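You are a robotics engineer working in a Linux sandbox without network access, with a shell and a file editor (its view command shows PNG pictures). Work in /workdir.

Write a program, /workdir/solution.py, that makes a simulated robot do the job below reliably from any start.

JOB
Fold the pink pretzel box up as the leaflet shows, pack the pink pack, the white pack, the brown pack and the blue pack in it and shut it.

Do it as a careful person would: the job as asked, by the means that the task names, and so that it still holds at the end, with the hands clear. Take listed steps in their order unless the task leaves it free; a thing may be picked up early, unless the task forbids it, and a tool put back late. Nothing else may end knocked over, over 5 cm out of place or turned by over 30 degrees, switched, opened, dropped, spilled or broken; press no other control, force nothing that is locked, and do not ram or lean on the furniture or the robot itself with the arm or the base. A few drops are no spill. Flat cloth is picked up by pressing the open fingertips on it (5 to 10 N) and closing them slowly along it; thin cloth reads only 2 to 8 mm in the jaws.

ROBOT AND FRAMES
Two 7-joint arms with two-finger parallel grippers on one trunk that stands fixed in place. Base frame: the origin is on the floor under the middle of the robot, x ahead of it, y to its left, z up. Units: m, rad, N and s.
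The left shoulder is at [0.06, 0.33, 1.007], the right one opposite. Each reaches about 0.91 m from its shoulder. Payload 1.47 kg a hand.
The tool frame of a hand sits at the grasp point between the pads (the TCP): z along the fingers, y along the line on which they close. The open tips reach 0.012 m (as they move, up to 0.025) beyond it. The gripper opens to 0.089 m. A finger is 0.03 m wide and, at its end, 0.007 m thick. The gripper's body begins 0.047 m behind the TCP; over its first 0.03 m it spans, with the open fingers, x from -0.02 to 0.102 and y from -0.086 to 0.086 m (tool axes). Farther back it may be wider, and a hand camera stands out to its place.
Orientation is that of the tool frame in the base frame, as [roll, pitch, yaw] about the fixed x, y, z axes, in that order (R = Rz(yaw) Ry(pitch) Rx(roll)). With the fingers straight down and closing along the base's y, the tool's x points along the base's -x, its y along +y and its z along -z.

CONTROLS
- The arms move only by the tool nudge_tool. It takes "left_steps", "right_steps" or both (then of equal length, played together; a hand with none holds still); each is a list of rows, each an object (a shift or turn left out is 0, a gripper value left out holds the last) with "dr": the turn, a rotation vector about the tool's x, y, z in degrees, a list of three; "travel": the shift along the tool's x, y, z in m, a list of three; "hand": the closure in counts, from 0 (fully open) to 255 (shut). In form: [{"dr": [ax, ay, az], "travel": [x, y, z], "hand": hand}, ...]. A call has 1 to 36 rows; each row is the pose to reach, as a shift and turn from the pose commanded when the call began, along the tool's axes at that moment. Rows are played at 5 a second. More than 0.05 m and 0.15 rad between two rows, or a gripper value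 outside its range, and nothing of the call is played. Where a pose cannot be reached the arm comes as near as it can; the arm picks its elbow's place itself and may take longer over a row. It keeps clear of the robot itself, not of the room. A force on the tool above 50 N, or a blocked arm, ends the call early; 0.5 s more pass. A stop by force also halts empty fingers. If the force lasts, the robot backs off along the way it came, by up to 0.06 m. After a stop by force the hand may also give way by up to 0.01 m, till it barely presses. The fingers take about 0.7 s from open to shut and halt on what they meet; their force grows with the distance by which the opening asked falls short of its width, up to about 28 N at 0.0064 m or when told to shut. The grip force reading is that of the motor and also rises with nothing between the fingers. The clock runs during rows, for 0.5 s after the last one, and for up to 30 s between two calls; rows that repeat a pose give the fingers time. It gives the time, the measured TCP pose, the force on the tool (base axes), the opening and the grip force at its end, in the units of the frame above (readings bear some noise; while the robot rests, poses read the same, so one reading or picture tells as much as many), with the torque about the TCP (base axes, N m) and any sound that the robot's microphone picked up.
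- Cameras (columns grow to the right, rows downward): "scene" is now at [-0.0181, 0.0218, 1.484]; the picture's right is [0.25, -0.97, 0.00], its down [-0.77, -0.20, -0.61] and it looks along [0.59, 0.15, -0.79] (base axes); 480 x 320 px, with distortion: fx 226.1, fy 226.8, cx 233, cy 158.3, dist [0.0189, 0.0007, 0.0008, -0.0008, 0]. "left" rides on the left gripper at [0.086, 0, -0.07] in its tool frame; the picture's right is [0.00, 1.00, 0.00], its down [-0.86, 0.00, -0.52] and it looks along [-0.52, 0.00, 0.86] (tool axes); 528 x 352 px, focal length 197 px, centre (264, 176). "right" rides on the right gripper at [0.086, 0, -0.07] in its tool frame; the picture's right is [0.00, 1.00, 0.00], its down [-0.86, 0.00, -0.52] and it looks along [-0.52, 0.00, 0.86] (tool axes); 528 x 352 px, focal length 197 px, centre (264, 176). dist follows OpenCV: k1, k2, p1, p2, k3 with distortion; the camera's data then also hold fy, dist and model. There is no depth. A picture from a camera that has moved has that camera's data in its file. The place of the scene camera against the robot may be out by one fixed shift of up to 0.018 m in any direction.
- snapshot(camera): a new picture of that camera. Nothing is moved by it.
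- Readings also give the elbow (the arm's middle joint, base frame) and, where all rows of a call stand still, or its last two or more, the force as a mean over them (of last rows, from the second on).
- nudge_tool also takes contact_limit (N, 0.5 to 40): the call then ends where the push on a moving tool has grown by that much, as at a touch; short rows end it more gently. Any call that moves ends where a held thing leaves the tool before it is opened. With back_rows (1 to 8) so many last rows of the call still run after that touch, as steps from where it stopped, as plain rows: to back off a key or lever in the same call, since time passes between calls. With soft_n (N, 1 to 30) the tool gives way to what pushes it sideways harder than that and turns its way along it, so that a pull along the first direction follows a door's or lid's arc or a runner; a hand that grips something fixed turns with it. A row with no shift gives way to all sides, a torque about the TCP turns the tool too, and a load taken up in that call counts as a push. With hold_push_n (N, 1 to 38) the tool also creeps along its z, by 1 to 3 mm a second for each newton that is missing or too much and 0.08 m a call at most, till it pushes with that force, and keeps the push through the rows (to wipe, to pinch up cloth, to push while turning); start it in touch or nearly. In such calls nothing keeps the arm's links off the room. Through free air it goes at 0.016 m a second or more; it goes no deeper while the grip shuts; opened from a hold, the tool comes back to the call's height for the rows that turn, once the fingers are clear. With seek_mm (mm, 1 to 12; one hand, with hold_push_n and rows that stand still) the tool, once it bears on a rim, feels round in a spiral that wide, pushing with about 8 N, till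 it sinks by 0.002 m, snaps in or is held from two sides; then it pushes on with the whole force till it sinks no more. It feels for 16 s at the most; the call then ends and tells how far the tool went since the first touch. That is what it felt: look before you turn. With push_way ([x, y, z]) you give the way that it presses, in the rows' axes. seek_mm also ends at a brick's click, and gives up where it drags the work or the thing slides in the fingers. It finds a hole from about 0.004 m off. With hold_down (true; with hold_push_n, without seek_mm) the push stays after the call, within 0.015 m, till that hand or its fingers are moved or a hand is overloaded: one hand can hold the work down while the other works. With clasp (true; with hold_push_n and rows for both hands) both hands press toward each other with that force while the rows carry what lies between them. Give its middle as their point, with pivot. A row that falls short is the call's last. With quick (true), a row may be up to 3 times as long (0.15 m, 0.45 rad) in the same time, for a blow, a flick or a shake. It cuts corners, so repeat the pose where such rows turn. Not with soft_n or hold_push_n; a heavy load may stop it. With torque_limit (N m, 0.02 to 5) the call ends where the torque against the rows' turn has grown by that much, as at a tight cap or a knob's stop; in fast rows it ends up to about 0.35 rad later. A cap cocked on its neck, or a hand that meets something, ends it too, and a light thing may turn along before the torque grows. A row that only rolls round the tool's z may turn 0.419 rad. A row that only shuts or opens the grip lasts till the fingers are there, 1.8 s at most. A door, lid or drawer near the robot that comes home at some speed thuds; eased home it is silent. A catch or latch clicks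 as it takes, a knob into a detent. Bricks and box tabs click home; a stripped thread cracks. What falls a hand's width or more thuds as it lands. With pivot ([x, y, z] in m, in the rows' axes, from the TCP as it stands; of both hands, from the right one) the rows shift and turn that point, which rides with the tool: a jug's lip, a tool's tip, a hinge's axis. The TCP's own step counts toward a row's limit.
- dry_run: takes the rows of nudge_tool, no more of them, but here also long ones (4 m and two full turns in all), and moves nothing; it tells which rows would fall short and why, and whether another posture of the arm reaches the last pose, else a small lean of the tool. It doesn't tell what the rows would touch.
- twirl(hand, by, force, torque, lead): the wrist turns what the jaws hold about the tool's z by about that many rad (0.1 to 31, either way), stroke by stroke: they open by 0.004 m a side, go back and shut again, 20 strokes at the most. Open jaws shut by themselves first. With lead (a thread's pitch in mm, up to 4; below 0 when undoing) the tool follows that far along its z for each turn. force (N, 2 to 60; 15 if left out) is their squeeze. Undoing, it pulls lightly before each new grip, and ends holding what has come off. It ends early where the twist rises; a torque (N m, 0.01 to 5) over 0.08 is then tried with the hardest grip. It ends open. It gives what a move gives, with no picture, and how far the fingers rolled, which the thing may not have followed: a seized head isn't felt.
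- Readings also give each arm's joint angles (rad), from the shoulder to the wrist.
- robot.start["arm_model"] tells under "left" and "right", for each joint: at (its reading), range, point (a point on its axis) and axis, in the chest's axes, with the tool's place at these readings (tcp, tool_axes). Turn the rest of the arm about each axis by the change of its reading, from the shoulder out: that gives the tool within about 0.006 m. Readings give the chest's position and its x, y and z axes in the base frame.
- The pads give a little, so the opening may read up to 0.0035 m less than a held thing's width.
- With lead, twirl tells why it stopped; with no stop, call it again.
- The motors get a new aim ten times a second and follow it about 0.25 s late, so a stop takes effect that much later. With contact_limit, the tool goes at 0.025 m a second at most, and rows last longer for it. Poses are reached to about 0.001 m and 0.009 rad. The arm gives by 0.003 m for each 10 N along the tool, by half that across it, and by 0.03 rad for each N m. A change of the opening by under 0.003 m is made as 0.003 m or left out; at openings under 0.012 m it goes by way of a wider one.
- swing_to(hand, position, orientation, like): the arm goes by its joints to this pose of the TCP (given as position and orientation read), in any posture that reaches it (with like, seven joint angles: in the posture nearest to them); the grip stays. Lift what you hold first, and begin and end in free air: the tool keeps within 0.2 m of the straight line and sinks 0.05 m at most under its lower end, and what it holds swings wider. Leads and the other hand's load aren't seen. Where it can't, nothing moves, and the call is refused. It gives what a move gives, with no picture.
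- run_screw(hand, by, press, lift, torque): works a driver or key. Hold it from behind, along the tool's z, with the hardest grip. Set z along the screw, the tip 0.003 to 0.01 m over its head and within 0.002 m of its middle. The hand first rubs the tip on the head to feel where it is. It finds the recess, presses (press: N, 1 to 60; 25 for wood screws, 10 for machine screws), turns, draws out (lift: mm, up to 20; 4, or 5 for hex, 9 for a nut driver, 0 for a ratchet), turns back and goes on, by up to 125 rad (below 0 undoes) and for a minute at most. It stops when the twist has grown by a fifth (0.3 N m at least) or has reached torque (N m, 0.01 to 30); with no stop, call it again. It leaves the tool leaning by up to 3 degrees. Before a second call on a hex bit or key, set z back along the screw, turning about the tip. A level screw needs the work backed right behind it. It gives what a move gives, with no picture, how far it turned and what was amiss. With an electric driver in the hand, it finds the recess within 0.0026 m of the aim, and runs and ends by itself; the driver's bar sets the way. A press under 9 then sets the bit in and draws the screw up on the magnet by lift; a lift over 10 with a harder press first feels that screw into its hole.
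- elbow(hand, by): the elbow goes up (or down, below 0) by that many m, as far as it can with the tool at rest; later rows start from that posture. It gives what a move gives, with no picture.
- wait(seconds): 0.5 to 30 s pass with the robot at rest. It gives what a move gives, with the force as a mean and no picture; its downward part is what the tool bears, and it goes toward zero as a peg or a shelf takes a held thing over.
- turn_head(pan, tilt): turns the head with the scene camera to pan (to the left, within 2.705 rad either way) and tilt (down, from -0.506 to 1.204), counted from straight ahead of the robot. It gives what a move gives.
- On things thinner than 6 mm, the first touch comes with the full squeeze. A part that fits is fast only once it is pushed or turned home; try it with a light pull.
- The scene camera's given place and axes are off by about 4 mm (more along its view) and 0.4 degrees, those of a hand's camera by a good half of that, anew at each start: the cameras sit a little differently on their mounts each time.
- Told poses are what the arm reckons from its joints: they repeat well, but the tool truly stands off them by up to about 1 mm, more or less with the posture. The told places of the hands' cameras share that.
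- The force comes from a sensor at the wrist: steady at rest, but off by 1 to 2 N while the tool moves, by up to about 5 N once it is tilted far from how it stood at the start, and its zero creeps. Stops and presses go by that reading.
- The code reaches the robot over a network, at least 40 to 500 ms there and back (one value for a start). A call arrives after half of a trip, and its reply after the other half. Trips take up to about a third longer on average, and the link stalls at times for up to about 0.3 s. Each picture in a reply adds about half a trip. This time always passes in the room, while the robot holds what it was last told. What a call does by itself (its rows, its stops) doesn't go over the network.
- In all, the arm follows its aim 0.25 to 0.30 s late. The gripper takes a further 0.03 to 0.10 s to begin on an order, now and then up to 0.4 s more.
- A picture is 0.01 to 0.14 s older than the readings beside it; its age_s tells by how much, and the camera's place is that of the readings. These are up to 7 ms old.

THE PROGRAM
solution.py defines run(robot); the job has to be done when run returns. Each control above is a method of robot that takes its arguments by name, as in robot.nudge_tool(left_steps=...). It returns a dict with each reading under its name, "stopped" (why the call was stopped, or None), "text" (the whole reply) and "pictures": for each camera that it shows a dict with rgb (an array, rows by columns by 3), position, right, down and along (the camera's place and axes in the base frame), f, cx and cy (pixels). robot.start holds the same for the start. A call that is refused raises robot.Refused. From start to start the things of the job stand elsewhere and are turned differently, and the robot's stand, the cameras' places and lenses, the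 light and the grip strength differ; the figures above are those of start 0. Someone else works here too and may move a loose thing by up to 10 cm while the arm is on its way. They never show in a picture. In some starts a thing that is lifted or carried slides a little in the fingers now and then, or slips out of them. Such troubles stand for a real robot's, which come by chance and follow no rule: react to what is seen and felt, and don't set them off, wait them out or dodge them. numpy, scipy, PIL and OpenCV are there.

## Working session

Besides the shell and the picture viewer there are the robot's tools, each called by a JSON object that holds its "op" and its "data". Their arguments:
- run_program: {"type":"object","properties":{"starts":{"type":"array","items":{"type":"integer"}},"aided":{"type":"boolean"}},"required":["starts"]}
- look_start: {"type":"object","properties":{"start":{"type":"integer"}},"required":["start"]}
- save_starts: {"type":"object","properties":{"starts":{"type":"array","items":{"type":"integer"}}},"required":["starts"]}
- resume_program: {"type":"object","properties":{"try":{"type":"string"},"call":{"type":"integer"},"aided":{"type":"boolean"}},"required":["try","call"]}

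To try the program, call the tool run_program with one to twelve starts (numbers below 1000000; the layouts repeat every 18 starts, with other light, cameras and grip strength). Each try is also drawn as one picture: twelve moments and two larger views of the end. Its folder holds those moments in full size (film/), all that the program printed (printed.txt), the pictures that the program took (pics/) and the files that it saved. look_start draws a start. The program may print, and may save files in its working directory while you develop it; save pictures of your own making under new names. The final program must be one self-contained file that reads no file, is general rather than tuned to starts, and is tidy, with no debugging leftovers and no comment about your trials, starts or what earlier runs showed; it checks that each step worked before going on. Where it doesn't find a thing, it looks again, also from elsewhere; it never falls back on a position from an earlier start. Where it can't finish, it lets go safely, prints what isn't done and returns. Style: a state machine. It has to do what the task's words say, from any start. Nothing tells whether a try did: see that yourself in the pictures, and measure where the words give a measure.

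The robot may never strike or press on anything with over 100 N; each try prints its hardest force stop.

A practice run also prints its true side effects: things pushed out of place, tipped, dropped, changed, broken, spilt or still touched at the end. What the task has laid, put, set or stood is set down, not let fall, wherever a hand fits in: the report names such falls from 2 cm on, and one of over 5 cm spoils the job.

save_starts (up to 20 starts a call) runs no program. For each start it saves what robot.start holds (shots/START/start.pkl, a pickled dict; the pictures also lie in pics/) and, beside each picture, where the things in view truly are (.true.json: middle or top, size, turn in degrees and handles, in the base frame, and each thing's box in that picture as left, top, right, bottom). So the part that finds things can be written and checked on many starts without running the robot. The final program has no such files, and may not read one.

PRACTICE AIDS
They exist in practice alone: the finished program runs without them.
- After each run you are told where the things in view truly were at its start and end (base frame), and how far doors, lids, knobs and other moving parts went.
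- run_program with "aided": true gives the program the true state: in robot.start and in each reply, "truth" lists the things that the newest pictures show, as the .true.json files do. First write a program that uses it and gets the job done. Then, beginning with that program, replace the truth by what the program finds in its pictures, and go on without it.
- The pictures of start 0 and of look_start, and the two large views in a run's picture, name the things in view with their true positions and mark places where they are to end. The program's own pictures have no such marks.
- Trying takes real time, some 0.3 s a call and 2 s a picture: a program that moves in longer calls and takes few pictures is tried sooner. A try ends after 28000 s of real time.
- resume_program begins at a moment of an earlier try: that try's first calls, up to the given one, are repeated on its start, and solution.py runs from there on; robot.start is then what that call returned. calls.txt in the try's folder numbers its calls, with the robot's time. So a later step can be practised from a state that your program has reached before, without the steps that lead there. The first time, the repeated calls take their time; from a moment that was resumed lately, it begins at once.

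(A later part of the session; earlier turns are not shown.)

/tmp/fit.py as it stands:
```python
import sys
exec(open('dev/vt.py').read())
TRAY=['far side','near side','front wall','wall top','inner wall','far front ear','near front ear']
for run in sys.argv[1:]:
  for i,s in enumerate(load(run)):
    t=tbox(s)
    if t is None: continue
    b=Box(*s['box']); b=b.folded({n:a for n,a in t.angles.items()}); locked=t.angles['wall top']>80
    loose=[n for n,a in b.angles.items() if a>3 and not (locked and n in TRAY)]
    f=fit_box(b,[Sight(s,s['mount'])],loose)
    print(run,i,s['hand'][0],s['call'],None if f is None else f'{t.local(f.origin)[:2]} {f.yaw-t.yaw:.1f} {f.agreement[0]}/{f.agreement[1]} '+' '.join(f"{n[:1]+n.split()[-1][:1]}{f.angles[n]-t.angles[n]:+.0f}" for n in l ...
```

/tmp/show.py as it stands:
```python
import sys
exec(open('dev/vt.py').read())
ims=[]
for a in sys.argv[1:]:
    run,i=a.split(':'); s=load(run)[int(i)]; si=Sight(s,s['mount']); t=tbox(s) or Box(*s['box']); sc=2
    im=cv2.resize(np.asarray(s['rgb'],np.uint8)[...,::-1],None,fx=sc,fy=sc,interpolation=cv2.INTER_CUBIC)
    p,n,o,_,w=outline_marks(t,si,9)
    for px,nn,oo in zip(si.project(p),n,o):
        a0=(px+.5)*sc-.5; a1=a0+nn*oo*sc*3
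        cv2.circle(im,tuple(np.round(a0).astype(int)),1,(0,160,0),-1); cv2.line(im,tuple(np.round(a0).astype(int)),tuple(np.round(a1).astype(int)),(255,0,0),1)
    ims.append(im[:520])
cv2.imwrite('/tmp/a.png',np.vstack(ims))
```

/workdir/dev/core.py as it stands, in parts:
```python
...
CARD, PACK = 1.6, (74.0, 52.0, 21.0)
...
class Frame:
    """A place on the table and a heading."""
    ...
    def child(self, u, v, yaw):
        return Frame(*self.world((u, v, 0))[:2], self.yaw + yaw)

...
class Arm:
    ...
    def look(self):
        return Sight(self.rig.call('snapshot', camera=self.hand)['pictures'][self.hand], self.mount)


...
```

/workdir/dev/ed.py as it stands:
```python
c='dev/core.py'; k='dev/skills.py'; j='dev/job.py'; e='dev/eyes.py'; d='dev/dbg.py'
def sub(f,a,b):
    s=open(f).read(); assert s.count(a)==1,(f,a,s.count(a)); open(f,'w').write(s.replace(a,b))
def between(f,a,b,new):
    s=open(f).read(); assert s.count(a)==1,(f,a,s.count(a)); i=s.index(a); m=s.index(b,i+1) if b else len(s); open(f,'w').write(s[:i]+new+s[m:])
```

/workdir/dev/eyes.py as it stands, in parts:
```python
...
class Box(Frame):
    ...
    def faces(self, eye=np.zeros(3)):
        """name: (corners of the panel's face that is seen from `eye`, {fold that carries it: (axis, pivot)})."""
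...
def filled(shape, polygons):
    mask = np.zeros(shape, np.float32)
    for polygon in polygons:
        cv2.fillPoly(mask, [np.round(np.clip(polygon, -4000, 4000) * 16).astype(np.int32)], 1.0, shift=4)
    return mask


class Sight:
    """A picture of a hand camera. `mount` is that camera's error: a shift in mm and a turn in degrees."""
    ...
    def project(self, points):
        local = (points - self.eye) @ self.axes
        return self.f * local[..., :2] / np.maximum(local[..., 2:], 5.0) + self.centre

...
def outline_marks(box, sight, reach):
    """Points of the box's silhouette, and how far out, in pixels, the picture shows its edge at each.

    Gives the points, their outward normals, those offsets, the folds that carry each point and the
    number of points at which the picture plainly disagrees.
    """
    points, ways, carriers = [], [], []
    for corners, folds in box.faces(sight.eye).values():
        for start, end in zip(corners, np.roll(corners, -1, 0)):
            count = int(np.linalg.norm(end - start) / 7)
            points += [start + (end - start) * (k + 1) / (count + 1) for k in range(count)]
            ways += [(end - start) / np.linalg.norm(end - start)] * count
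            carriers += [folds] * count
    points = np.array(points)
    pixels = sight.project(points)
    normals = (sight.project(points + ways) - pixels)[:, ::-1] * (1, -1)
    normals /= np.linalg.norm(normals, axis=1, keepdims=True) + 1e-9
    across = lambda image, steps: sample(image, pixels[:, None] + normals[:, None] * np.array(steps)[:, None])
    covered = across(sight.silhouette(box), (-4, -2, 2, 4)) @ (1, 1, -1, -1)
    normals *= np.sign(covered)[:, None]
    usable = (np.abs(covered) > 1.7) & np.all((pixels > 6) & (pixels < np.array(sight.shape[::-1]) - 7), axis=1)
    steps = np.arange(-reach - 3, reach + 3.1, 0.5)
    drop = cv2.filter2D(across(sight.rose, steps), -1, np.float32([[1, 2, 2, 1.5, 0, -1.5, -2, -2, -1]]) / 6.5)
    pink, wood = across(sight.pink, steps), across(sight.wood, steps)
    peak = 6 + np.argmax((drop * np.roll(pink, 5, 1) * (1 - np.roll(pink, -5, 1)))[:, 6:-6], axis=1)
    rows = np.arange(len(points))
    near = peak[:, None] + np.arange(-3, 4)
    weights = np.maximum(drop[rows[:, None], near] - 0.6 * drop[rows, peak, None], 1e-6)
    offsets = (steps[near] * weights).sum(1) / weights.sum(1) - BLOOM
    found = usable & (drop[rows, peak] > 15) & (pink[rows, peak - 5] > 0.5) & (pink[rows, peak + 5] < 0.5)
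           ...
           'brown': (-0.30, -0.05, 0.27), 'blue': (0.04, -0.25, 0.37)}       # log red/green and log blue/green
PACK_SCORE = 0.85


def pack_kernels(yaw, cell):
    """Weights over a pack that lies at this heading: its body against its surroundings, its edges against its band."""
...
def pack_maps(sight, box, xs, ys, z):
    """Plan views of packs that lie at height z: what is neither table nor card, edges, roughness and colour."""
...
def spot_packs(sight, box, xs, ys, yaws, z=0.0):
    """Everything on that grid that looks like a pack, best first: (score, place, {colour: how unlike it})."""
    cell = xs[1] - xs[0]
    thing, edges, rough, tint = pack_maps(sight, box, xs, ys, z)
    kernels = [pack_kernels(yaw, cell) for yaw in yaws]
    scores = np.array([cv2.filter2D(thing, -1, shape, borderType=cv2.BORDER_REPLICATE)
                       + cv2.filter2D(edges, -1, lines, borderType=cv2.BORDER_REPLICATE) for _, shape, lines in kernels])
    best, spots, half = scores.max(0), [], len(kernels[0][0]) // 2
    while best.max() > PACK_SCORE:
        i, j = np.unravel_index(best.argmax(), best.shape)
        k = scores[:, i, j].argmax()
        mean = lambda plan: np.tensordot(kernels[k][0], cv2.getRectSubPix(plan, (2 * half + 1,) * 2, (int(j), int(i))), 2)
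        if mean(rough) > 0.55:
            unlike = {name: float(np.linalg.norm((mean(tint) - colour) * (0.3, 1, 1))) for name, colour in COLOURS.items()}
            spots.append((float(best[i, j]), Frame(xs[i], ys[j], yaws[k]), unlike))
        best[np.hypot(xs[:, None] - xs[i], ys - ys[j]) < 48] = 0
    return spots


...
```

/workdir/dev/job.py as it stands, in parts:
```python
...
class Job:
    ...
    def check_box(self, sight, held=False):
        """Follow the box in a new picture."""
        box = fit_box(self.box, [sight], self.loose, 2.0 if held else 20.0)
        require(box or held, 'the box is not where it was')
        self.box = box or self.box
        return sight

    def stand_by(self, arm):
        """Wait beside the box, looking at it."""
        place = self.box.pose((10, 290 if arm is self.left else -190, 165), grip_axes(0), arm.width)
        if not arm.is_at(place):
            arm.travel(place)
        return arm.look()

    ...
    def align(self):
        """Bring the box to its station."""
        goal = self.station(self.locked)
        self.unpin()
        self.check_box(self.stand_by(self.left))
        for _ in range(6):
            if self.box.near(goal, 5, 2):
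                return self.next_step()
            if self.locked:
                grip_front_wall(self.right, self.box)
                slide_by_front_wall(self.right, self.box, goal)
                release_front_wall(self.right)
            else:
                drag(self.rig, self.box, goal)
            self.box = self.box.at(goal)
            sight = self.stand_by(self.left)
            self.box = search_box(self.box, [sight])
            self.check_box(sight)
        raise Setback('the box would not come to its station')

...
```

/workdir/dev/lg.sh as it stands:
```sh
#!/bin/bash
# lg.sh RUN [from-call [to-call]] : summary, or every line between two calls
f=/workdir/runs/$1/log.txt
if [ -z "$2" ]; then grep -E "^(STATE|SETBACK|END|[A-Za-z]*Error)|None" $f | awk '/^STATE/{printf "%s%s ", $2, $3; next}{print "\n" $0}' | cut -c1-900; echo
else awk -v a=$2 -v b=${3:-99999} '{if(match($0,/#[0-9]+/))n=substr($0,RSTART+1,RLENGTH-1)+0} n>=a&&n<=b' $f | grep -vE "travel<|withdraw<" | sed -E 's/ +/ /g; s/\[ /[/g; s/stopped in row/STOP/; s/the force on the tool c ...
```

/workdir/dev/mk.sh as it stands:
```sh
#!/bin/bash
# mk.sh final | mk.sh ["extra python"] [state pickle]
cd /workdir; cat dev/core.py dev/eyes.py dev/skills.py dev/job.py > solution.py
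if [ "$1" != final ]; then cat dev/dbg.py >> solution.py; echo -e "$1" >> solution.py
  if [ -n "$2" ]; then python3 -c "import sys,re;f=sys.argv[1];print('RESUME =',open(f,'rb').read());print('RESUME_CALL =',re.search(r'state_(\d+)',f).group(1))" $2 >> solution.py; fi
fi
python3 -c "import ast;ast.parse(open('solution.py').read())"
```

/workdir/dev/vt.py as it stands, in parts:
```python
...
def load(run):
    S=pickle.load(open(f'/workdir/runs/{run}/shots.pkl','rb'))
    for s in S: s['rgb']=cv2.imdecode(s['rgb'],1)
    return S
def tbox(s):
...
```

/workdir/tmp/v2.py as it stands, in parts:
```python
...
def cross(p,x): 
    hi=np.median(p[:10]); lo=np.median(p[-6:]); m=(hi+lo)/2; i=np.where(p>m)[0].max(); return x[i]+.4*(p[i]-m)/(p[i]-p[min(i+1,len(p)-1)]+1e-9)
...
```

View /tmp/a.png

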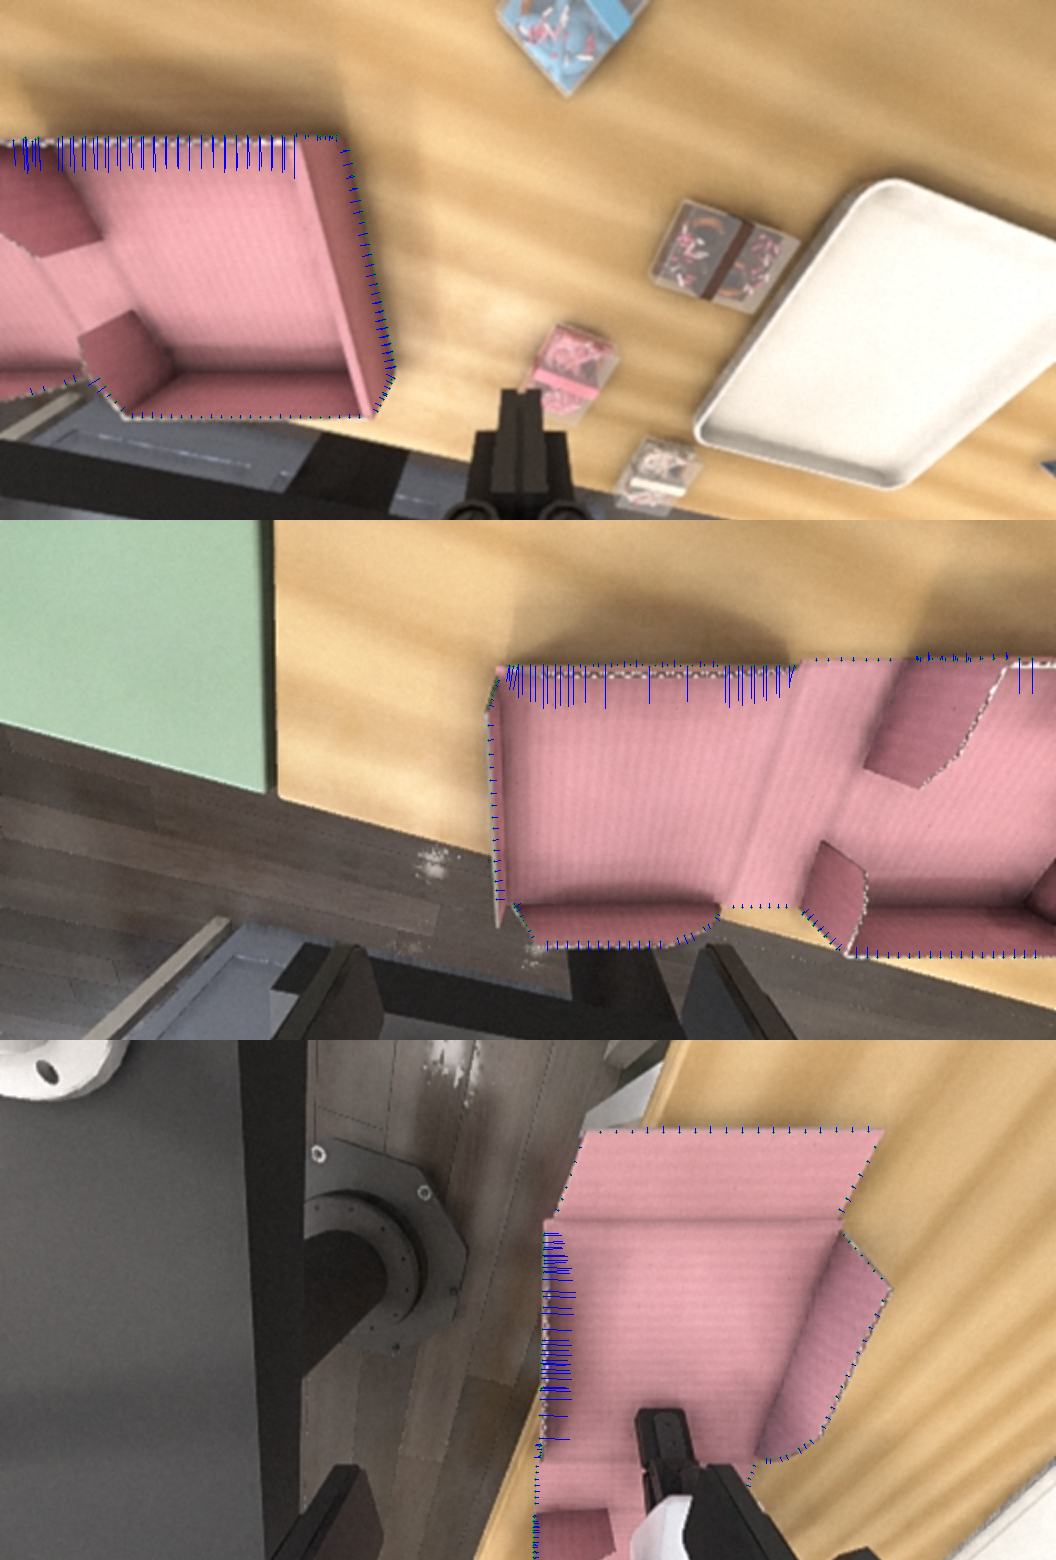

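```bash
cd /workdir && python3 /tmp/fit.py 049_start6 049_start10 > /tmp/b2.txt; python3 - <<'EOF'
exec(open('dev/ed.py').read())
sub(e,'''    points, ways, carriers = [], [], []
    for corners, folds in box.faces(sight.eye).values():
''','''    points, ways, carriers, edge_on = [], [], [], []
    for corners, folds in box.faces(sight.eye).values():
        normal, view = np.cross(*(corners[1:3] - corners[0])), sight.eye - corners.mean(0)
        if abs(normal @ view) < 0.17 * np.linalg.norm(normal) * np.linalg.norm(view):
            edge_on.append(sight.project(corners))
''')
sub(e,'''    steps = np.arange(-reach - 3''','''    usable &= across(filled(sight.shape, edge_on), (-4, -2, 0, 2)).sum(1) < 0.1
    steps = np.arange(-reach - 3''')
sub(e,'''    number of points at which the picture plainly disagrees.
''','''    number of points at which the picture plainly disagrees. Panels seen edge-on show no pink and are left out.
''')
EOF
python3 /tmp/fit.py 054_start7 056_start7 > /tmp/after2.txt; paste -d'|' <(cut -d' ' -f1-12 /tmp/after.txt | tr -s ' ' | cut -c1-50) <(cut -d' ' -f5- /tmp/after2.txt) | cut -c12-;  python3 /tmp/fit.py 049_start6 049_start10 > /tmp/a2.txt;  paste -d'|' <(cat /tmp/b2.txt | tr -s ' ' | cut -c1-50) <(cut -d' ' -f5- /tmp/a2.txt | cut -c1-70) | cut -c10- | awk 'NR%2==0'
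```

```text
0 r 180 [-0.79 0.16] -0.1 129/130 fw-0 |[-0.79  0.16] -0.1 129/130 fw-0 fs+1 fe+0 fe+2 ns+2 ne-1 ne+0
1 l 184 [0.69 1.01] -0.1 142/142 fw+0 f|[0.5  0.99] -0.2 125/125 fw+0 fs+0 fe+0 fe+0 ns+2 ne-0 ne+0
2 r 186 [-0.7 0.46] -0.3 129/130 fw+0 f|[-0.7   0.46] -0.3 129/130 fw+0 fs-0 fe+0 fe+1 ns+2 ne+5 ne+0
3 r 189 [-0.53 0.3 ] -0.1 130/131 fw+0 |[-0.53  0.3 ] -0.1 130/131 fw+0 fs+1 fe+0 fe+1 ns+1 ne-2 ne+0
4 r 197 [-0.73 0.23] -0.4 169/174 fw-3 |[-1.08  0.35] -0.4 87/92 fw-3 fs+0 fe+0 fe+0 ns+1 ne-1 ne+1
5 r 218 [-4.99 2.01] -0.3 106/144 fe-0 |[0.22 1.46] 0.4 92/92 fe+0 ne+2
6 l 221 [0.58 1.05] 0.1 148/149 fe-0 ne|[1.   1.06] 0.2 128/128 fe-0 ne+0
7 l 230 [0.74 0.26] -0.1 153/166 fe-1 n|[1.27 0.27] 0.0 130/130 fe+0 ne+1
8 l 232 [0.8 0.46] -0.1 149/154 fe-0 ne|[1.27 0.46] 0.0 125/126 fe+0 ne+1
9 l 249 [0.86 0.8 ] 0.0 157/157 fe+0 ne|[1.27 0.82] 0.1 129/129 fe+0 ne+1
10 l 253 [1. 0.97] -0.1 159/161 fe-0 ne|[1.36 1.  ] 0.0 130/130 fe+0 ne+1
11 l 256 [0.97 1. ] -0.0 153/155 fe+0 n|[1.27 1.01] 0.0 130/130 fe+0 ne+1
12 l 264 [1.14 0.57] -0.0 154/155 fe-1 |[1.5  0.58] 0.0 129/129 fe+0 ne+1
13 r 280 [-5.89 1.86] -0.3 107/149 ll-8|[0.61 1.42] 0.5 88/92 ll-3 ff+0 fe+0 ne+1
14 l 282 [0.72 0.95] -0.1 148/152 ll+0 |[1.1  1.01] -0.0 122/123 ll+0 ff-1 fe+0 ne+1
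15 l 284 [0.78 0.96] 0.0 113/114 ll+0 f|[1.07 0.92] 0.1 89/90 ll+0 ff-1 fe-0 ne+0
16 l 292 [0.18 0.33] -0.3 92/94 ff-2 fe|[0.43 0.29] -0.2 89/89 ff-2 fe+0 ne+0
17 l 302 [-0.92 0.37] -0.6 192/196 ff-0|[1.17 0.15] -0.1 141/142 ff-1 fe+0 fw+3 ne+0
18 l 312 [-0.45 -0.62] -0.2 173/220 ff-|[ 0.86 -0.21] -0.1 107/107 ff-2 fe+0 fw+0 ne+0
19 l 320 [ 2.3 -0.72] 0.2 174/222 ff-3 |[ 0.64 -0.41] -0.0 87/94 ff-2 fe+0 fw+0 ne+0 nw+0
20 l 330 [ 0.46 -0.28] -0.2 152/155 ff+|[1.32 0.21] 0.2 34/34 ff+0 fe+0 fw+0 ne+0 nw+2
21 l 332 [1.14 0.13] 0.1 86/93 ff+1 fe-|[-0.68 -0.79] -0.8 34/34 ff+0 fe-0 fw+0 ne+0 nw-1
22 r 336 [-5.18 1.72] -0.1 106/149 ff+0|[0.56 1.44] -0.1 84/88 ff+0 fe+0 fw+0 ne-2 nw+0
0 r 339 [0.93 0.8 ] -0.3 81/88 ff+0 fe+|[0.84 0.54] -0.4 83/93 ff+0 fe+0 fw+0 ne+4 nw+0
1 r 341 [-0.24 0.5 ] -0.2 49/53 ff+0 fe|[-0.24  0.5 ] -0.2 49/53 ff+0 fe+0 fw+0 ne+0 nw+0
2 l 347 [1.99 0.48] 1.6 126/171 ff+2 fe|[ 1.48 -0.16] 0.4 74/74 ff+0 fe-0 fw+0 ne+1 nw-3
3 r 355 [ 0.17 -0.19] 0.1 80/84 ff+0 fe|[ 0.17 -0.19] 0.1 80/84 ff+0 fe+0 fw+0 ne+0 nw+0
6 1 r 6 None|None
6 3 l 10 [ 1.91 -2.44] -0.0 139/148 |[ 1.91 -2.44] -0.0 139/148 
6 5 r 17 [ 0.21 -0.58] 0.2 52/52 |[ 0.21 -0.58] 0.2 52/52 
6 7 r 30 [-0.41 -0.09] -0.1 22/22 |[-0.41 -0.09] -0.1 22/22 
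6 9 r 43 [ 0.25 -0.05] 0.3 90/95 |[ 0.25 -0.05] 0.3 90/95 
6 11 r 56 [ 1.06 -0.52] 0.1 31/34 |[ 1.06 -0.52] 0.1 31/34 
6 13 r 69 [ 0.7 -0.26] 0.1 80/80 |[ 0.7  -0.26] 0.1 80/80 
6 15 l 80 [2.13 0.13] -0.1 129/130 |[2.13 0.13] -0.1 129/130 
6 17 l 111 [1.83 0.25] 0.4 129/129 |[1.83 0.25] 0.4 129/129 
6 19 l 115 [1.13 0.46] 0.2 140/141 |[1.13 0.46] 0.2 140/141 
6 21 l 134 [ 1.4 -1.12] -0.0 108/109 fs+1|[ 1.36 -1.13] -0.0 98/99 fs+1
6 23 l 156 [1.33 0.84] -0.0 146/147 fs+0 |[1.33 0.84] -0.0 146/147 fs+0 fe+1 ns+2 ne+0
6 25 r 162 [-0.4 -0.02] -0.1 116/116 fs+0|[-0.4  -0.02] -0.1 116/116 fs+0 fe+0 ns-3 ne-3
6 27 r 172 [-0.6 -0.07] 0.2 116/116 fs-0 |[-0.6  -0.07] 0.2 116/116 fs-0 fe+0 ns+1 ne-2
6 29 r 200 [-0.41 0.11] 0.0 132/132 fs+1 |[-0.41  0.11] 0.0 132/132 fs+1 fe+0 fe+2 ns+1 ne-2 ne+0
6 31 r 206 [-0.08 0.05] 0.3 130/130 fs-0 |[-0.08  0.05] 0.3 130/130 fs-0 fe+0 fe+1 ns+2 ne+5 ne+0
6 33 r 217 [0.22 0.37] -0.2 147/147 fs+1 |[0.01 0.41] -0.1 89/89 fs-1 fe+0 fe-0 ns+0 ne-2 ne+1
6 35 r 233 [-0.25 3.32] 0.0 128/166 wt+2 |None
6 37 l 253 [1.01 0.23] -0.1 186/189 fw-15|[0.99 0.25] -0.1 185/186 fw-15 wt-1 fs+0 fe+1 fe+1 ns+2 ne+0 ne-1
6 39 l 256 [0.98 0.84] -0.2 145/147 wt+0 |[0.9  0.84] -0.2 143/144 wt+0 fs+1 fe+0 fe+0 ns-2 ne+0 ne+0
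6 41 r 260 [-0.28 1.23] 0.0 122/125 wt-1 |[-0.28  1.23] 0.0 122/125 wt-1 fs+0 fe+0 fe+1 ns+1 ne-2 ne+0
6 43 r 282 [-0.08 0.88] -0.0 128/130 wt+1|[-0.08  0.88] -0.0 128/130 wt+1 fs+0 fe+0 fe+2 ns+1 ne-2 ne+0
6 45 r 288 [-0.2 1.09] 0.4 121/123 wt-1 f|[-0.2   1.09] 0.4 121/123 wt-1 fs-1 fe+0 fe+1 ns+2 ne-0 ne+0
6 47 r 299 [0.17 0.57] -0.1 148/151 wt-2 |[0.23 0.6 ] -0.0 91/93 wt-2 fs+0 fe+0 fe+0 ns+0 ne-0 ne+0
6 49 r 315 [-0.09 0.61] 0.1 139/141 fw-3 |[0.04 0.74] 0.2 89/90 fw-2 wt-4 fs+0 fe+0 fe+0 ns+0 ne-1 ne+1
10 0 l 5 None|None
10 2 l 8 [-2.7 2.68] 0.0 164/164 |[-2.7   2.68] 0.0 164/164 
10 4 r 13 None|None
10 6 r 19 [-0.04 -1.75] 0.1 39/43 |[-0.04 -1.75] 0.1 39/43 
10 8 r 32 [-1.83 -1.14] 0.4 52/52 |[-1.83 -1.14] 0.4 52/52 
10 10 r 45 [-0.83 -0.88] 0.1 96/96 |[-0.83 -0.88] 0.1 96/96 
10 12 r 58 [ 0.26 -1.48] 0.1 46/46 |[ 0.26 -1.48] 0.1 46/46 
10 14 r 71 [-1.04 -2.27] 0.3 20/20 |[-1.04 -2.27] 0.3 20/20 
10 16 l 97 [-0.37 0.69] -0.1 130/131 |[-0.37  0.69] -0.1 130/131 
10 18 l 101 [-0.53 0.67] -0.1 134/135 |[-0.53  0.67] -0.1 134/135 
10 20 l 119 [-0.65 -0.85] -0.2 100/105 fs|[-0.68 -0.86] -0.2 93/98 fs+0
10 22 l 141 [-0.03 0.77] -0.1 146/147 fs+|[-0.03  0.77] -0.1 146/147 fs+1 fe+1 ns+0 ne+0
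10 24 r 147 [-0.57 -0.62] -0.1 115/115 fs|[-0.57 -0.62] -0.1 115/115 fs-1 fe+0 ns-1 ne-1
10 26 r 157 [-0.36 -1.28] 0.2 116/116 fs-|[-0.36 -1.28] 0.2 116/116 fs-0 fe+0 ns+1 ne-3
10 28 r 185 [-0.3 -0.71] 0.1 114/117 fs+0|[-0.3  -0.71] 0.1 114/117 fs+0 fe+0 fe+2 ns+0 ne-4 ne+0
10 30 r 191 [-0.63 -0.91] 0.3 126/126 fs+|[-0.63 -0.91] 0.3 126/126 fs+2 fe+0 fe+2 ns+2 ne-0 ne+1
10 32 r 202 [ 0.13 -1.09] -0.0 170/172 fs|[ 0.49 -1.08] -0.2 82/85 fs-1 fe+0 fe-0 ns+0 ne-2 ne+1
10 34 r 218 [-0.1 0.05] 0.0 121/134 fw-2 |[ 1.12 -0.45] -0.3 81/89 fw-2 wt-5 fs+0 fe+0 fe+0 ns-1 ne+1 ne+1
10 36 l 238 [-0.18 0.03] 0.0 210/216 fw-2|[-0.18  0.11] 0.0 190/190 fw-1 wt-3 fs+0 fe+0 fe+1 ns+1 ne+0 ne+3
10 38 l 241 [0.39 0.69] 0.0 148/148 wt+0 |[0.12 0.67] -0.0 130/130 wt+0 fs+0 fe+0 fe+0 ns+1 ne+0 ne+0
10 40 r 245 [ 0.14 -0.41] -0.1 120/123 wt|[ 0.14 -0.41] -0.1 120/123 wt-0 fs+0 fe+0 fe+1 ns+0 ne-3 ne+0
10 42 r 267 [-0.48 -0.85] 0.0 130/131 wt+|[-0.48 -0.85] 0.0 130/131 wt+0 fs+0 fe+0 fe+1 ns+1 ne-3 ne+0
10 44 r 273 [-0.48 -0.52] -0.0 124/128 wt|[-0.48 -0.52] -0.0 124/128 wt-1 fs+2 fe+0 fe+1 ns+1 ne-1 ne+0
10 46 r 284 [ 0.11 -0.53] 0.2 148/148 wt-|[ 0.21 -0.55] 0.2 92/92 wt-2 fs+0 fe+0 fe+0 ns+1 ne-5 ne+1
10 48 r 300 [ 0.12 -0.44] 0.0 137/140 fw-|[ 0.16 -0.37] 0.1 88/91 fw-0 wt-5 fs+0 fe+0 fe+0 ns+0 ne-3 ne+0
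```

```bash
cd /workdir && python3 /tmp/fit.py 055_start7; python3 - <<'EOF'
exec(open('dev/ed.py').read())
sub(e,"PACK_SCORE = 0.85\n","PACK_SCORE, STOWED_SCORE = 0.85, 0.5\n")
sub(e,"    while best.max() > PACK_SCORE:","    while best.max() > (STOWED_SCORE if z else PACK_SCORE):")
sub(j,"        self.check_box(self.stand_by(self.left))\n        goal = self.box.child(*spot)","        self.check_box(arm.look())\n        goal = self.box.child(*spot)")
EOF
dev/mk.sh "MAX_FAILS=0" runs/054_start7/state_336_fill.pkl
```

```text
055_start7 0 r 340 [1.23 0.65] -0.3 84/91 ff+0 fe+0 fw+0 ne+4 nw+0
055_start7 1 r 342 [-0.14  0.83] -0.6 44/47 ff+0 fe+0 fw+0 ne+0 nw+0
055_start7 2 r 348 [-0.19 -0.46] 0.1 53/62 ff+0 fe+0 fw+0 ne+0 nw+0
```

{"op": "resume_program", "data": {"try": "054_start7", "call": 336, "aided": true}}

```text
start 7: the program ran to its end; ended at 635 s after 57 calls; force stops 0; side effects: none; picture: runs/057_start7/film.png
truly, at the start (base frame, m): pink pretzel box middle [0.465, 0.055, 0.741], turned 6.0 degrees; pink pack middle [0.476, -0.217, 0.75], turned -96.0 degrees; pink pretzel box inside top [0.465, 0.056, 0.742], turned 6.0 degrees; white pack middle [0.384, -0.176, 0.75], turned 12.0 degrees; brown pack middle [0.593, -0.194, 0.75], turned 177.0 degrees; blue pack middle [0.692, -0.148, 0.75], turned -115.0 degrees; pink pretzel box left side middle [0.355, 0.044, 0.741], turned to -0.0 degrees (shut 90.0, open 0.0); pink pretzel box left front ear middle [0.366, -0.069, 0.741], turned to 0.0 degrees (shut 90.0, open 0.0); pink pretzel box left back ear middle [0.344, 0.157, 0.741], turned to 0.0 degrees (shut 90.0, open 0.0); pink pretzel box front wall middle [0.476, -0.059, 0.741], turned to -0.0 degrees (shut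 90.0, open 0.0); pink pretzel box back wall middle [0.454, 0.168, 0.741], turned to -0.0 degrees (shut 90.0, open 0.0); pink pretzel box wall top middle [0.479, -0.088, 0.741], turned to -0.0 degrees (shut 90.0, open 0.0); pink pretzel box inner wall middle [0.481, -0.117, 0.741], turned to -0.0 degrees (shut 90.0, open 0.0); pink pretzel box right side middle [0.575, 0.065, 0.741], turned to 0.0 degrees (shut 90.0, open 0.0); pink pretzel box right front ear middle [0.586, -0.048, 0.741], turned to -0.0 degrees (shut 90.0, open 0.0); pink pretzel box right back ear middle [0.564, 0.178, 0.741], turned to 0.0 degrees (shut 90.0, open 0.0)
truly, at the end (base frame, m): pink pretzel box middle [0.485, 0.02, 0.741], turned 18.0 degrees; pink pack middle [0.534, 0.008, 0.752], turned 18.0 degrees; pink pretzel box inside top [0.484, 0.021, 0.742], turned 18.0 degrees; white pack middle [0.468, -0.03, 0.752], turned -69.0 degrees; brown pack middle [0.432, 0.042, 0.752], turned -162.0 degrees; blue pack middle [0.692, -0.148, 0.75], turned -115.0 degrees; pink pretzel box right back ear middle [0.512, 0.117, 0.768], turned to 90.3 degrees (shut 90.0, open 0.0); pink pretzel box left back ear middle [0.406, 0.087, 0.768], turned to 83.9 degrees (shut 90.0, open 0.0); pink pretzel box right side middle [0.565, 0.045, 0.768], turned to 89.5 degrees (shut 90.0, open 0.0); pink pretzel box left side middle [0.405, -0.006, 0.768], turned to 89.1 degrees (shut 90.0, open 0.0); pink pretzel box wall top middle [0.51, -0.061, 0.795], turned to 85.9 degrees (shut 90.0, open 0.0); pink pretzel box lid flap middle [0.392, 0.314, 0.768], turned to 86.4 degrees (shut 90.0, open 0.0); pink pretzel box back wall middle [0.45, 0.129, 0.741], turned to 0.0 degrees (shut 90.0, open 0.0);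 pink pretzel box inner wall middle [0.51, -0.059, 0.769], turned to 93.3 degrees (shut 90.0, open 0.0); pink pretzel box right front ear middle [0.562, -0.045, 0.768], turned to 89.6 degrees (shut 90.0, open 0.0); pink pretzel box left front ear middle [0.458, -0.078, 0.768], turned to 89.6 degrees (shut 90.0, open 0.0)
truly, parts that move: pink pretzel box left side turns from 90 (shut) to 0 (open) degrees: -0 at the start, -0 to 89.1 on the way, 89.1 at the end; pink pretzel box left front ear turns from 90 (shut) to 0 (open) degrees: 0 at the start, 0 to 89.6 on the way, 89.6 at the end; pink pretzel box left back ear turns from 90 (shut) to 0 (open) degrees: 0 at the start, 0 to 84 on the way, 83.9 at the end; pink pretzel box front wall turns from 90 (shut) to 0 (open) degrees: -0 at the start, -0 to 89.5 on the way, 89.5 at the end; pink pretzel box back wall turns from 90 (shut) to 0 (open) degrees: -0 at the start, -0 to -0 on the way, 0 at the end; pink pretzel box wall top turns from 90 (shut) to 0 (open) degrees: -0 at the start, -0 to 85.9 on the way, 85.9 at the end; pink pretzel box inner wall turns from 90 (shut) to 0 (open) degrees: -0 at the start, -0 to 93.3 on the way, 93.3 at the end; pink pretzel box right side turns from 90 (shut) to 0 (open) degrees: 0 at the start, 0 to 89.5 on the way, 89.5 at the end
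ABORT fill the brown pack is not in its place
Not done: not every pack is in the box, the lid is not shut.
```

```bash
cd /workdir && dev/lg.sh $(ls runs | tail -1) 346 560
```

```text
 #346 t573 r glide<carry_pack [22.1 -32.4 82.3] F[0.1 0.1 -0.3] w52.0 fs=90 fbe=90 nbe=84 
 FIT [2] [482 26 17.6] [52, 66] err [-0.3 6.4] 0.0 fl=87(86) fbe=90(90) fw=101(90) nbe=90(84) nw=92 
 #348 t574 r fill<g [22.2 -33.1 70.2] F[0.1 -0.3 -0.3] w52.0 
 #349 t577 r set_pack_down<fill [21.8 -32.5 13.1] F[-0.1 0.1 0.1] w52.0 
 #350 t579 r set_pack_down<fill [21.8 -33.4 42.3] F[0.1 0.2 0.2] w57.6 
 #351 t580 r push_pack<fill [-23.8 -32.6 33. ] F[0. 0.4 0.4] w0.0 
 #352 t582 r lower<push_pack [-24.2 -32.8 9.3] F[0. 0.1 0.4] w0.0 
 #353 t584 r push_pack<fill [-0.4 -32.7 9.1] F[-0. 0.2 0.4] w0.0 
 #354 t585 r fill<g [-0.9 -33.1 110.1] F[-0. 0.3 0.3] w0.0 
 PACK 3 guess [535 8 107.6] seen [532 8 107.6] true [534 8 108.0]
STATE fill #355 t585
 #356 t587 r pick_up<fill [-192.7 -318.3 110. ] F[-0.2 0.2 0.4] w0.0 
 PACK 4 guess [395 -335 0.0] seen [394 -335 0.0] true [395 -336 0.0]
 #359 t590 r pick_up<fill [-193.2 -317.5 49.9] F[0.1 0.2 0.6] w64.1 
 PACK 5 guess [394 -335 0.0] seen [394 -335 0.0] true [395 -336 0.0]
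 #361 t591 r take_pack<pick_up [-192.9 -317.6 30.1] F[-0.1 0.1 0.2] w64.1 
 #362 t592 r take_pack<pick_up [-193. -317.5 10.3] F[0.2 0.3 0.2] w64.1 
 #363 t593 r take_pack<pick_up [-193.3 -317.7 12.7] F[-0. 0.2 -0.3] w52.0 
 #364 t595 r carry_pack<fill [-193.6 -317.5 82. ] F[-0. 0.3 -0.1] w52.0 
 #365 t597 r glide<carry_pack [-34. -20.6 82. ] F[0.1 0.1 -0.2] w52.0 
 FIT [6] [484 21 17.5] [49, 50] err [0. 0.6] -0.1 fl=87(86) fbe=90(90) fw=101 nbe=86(84) nw=87 
 #367 t598 r fill<g [-34.2 -20.6 70.4] F[0.2 0.3 -0.2] w52.0 
 #368 t601 r set_pack_down<fill [-34.1 -21. 13.2] F[-0.1 0. 0.1] w52.0 
 #369 t603 r set_pack_down<fill [-34.2 -21. 42.2] F[0.1 -0. 0.3] w57.6 
 #370 t604 r push_pack<fill [-34. 25.4 33.6] F[0.1 -0.1 0.4] w0.0 
 #371 t606 r lower<push_pack [-33.9 24.9 9.1] F[-0.3 -0.3 0.5] w0.0 
 #372 t608 r push_pack<fill [-33.9 2.1 9.1] F[-0.2 -0.2 0.5] w0.0 
 #373 t609 r fill<g [-34.8 1.8 109.8] F[0. 0. 0.3] w0.0 
 PACK 7 guess [465 -32 17.5] seen [466 -29 21.5] true [468 -30 21.0]
STATE fill #374 t609
 #375 t612 r pick_up<fill [15.2 -320. 110. ] F[-0. -0.1 0.5] w0.0 
 PACK 8 guess [595 -280 90.0] seen [595 -280 90.0] true [595 -280 -89.0]
 #378 t616 r pick_up<fill [14.8 -320. 50.1] F[0.1 -0. 0.5] w64.1 
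 PACK 9 guess [595 -280 90.0] seen [594 -280 90.0] true [595 -280 -89.0]
 #380 t616 r take_pack<pick_up [14.3 -319.4 30.2] F[0. -0.2 0.6] w64.1 
 #381 t618 r take_pack<pick_up [13.8 -319.7 9.5] F[0.2 0.5 -0.2] w64.1 
 #382 t619 r take_pack<pick_up [13.7 -319.6 13.2] F[-0. 0.3 -0.2] w52.0 
 #383 t620 r carry_pack<fill [14. -319.1 82.7] F[-0.1 0.6 -0.6] w52.0 
 #384 t624 r glide<carry_pack [-22.6 39.8 81.7] F[-0.2 0.1 -0.3] w52.0 
 FIT [10] [485 19 17.4] [76, 78] err [-0.3 -1.2] -0.2 fl=87(86) fbe=90(90) fw=99(90) nbe=86(84) nw=86 
 #386 t624 r fill<g [-21.8 39.3 70.2] F[0.2 0.2 -0.2] w52.0 
 #387 t627 r set_pack_down<fill [-21.5 39. 13.7] F[-0.2 0.4 -0.1] w52.0 
 #388 t629 r set_pack_down<fill [-22.2 38.7 42. ] F[-0.3 0.2 0. ] w57.6 
 #389 t631 r push_pack<fill [24.6 39.6 33.2] F[-0.2 -0. 0.3] w0.0 
 #390 t632 r lower<push_pack [24.5 39. 9.2] F[-0.3 -0. 0.1] w0.0 
 #391 t634 r push_pack<fill [1.4 38.8 9.2] F[-0.5 -0. 0.3] w0.0 
 #392 t635 r fill<g [0.1 38.8 109.7] F[-0.7 -0.4 -0.4] w0.0 
 PACK 11 guess [430 43 107.4] seen [445 47 109.4] true [432 42 -72.0]
SETBACK fill the brown pack is not in its place
END 635.2 ['fill', 'shut']
```

```bash
cd /workdir && python3 /tmp/show.py 057_start7:2 057_start7:11 && cp /tmp/a.png /tmp/b.png && cat > /tmp/v.py <<'EOF'
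exec(open('dev/vt.py').read())
S=load('057_start7'); s=S[11]; si=Sight(s,s['mount']); b=tbox(s)
pl=Frame(460,20,108); steps=np.arange(-100,101,1.0)
thing,edges,rough,tint=pack_maps(si,b,pl.x+steps,pl.y+steps,CARD)
body,shape,lines=pack_kernels(108,1.0)
A=cv2.filter2D(thing,-1,shape); B=cv2.filter2D(edges,-1,lines)
for n,(x,y) in dict(true=(432,42),seen=(445,47),pink=(534,8)).items(): print(n,A[x-360,y+80],B[x-360,y+80])
cv2.imwrite('/tmp/a.png',np.vstack([cv2.imread('/tmp/b.png'),cv2.cvtColor(np.uint8(cv2.resize(np.clip(np.hstack([thing,edges,B]),0,1)*255,(1056,352))),cv2.COLOR_GRAY2BGR)]))
EOF
python3 /tmp/v.py
```

```text
true 0.047911223 0.63969654
seen 0.26061696 0.39452824
pink 0.011556157 0.5825609
```

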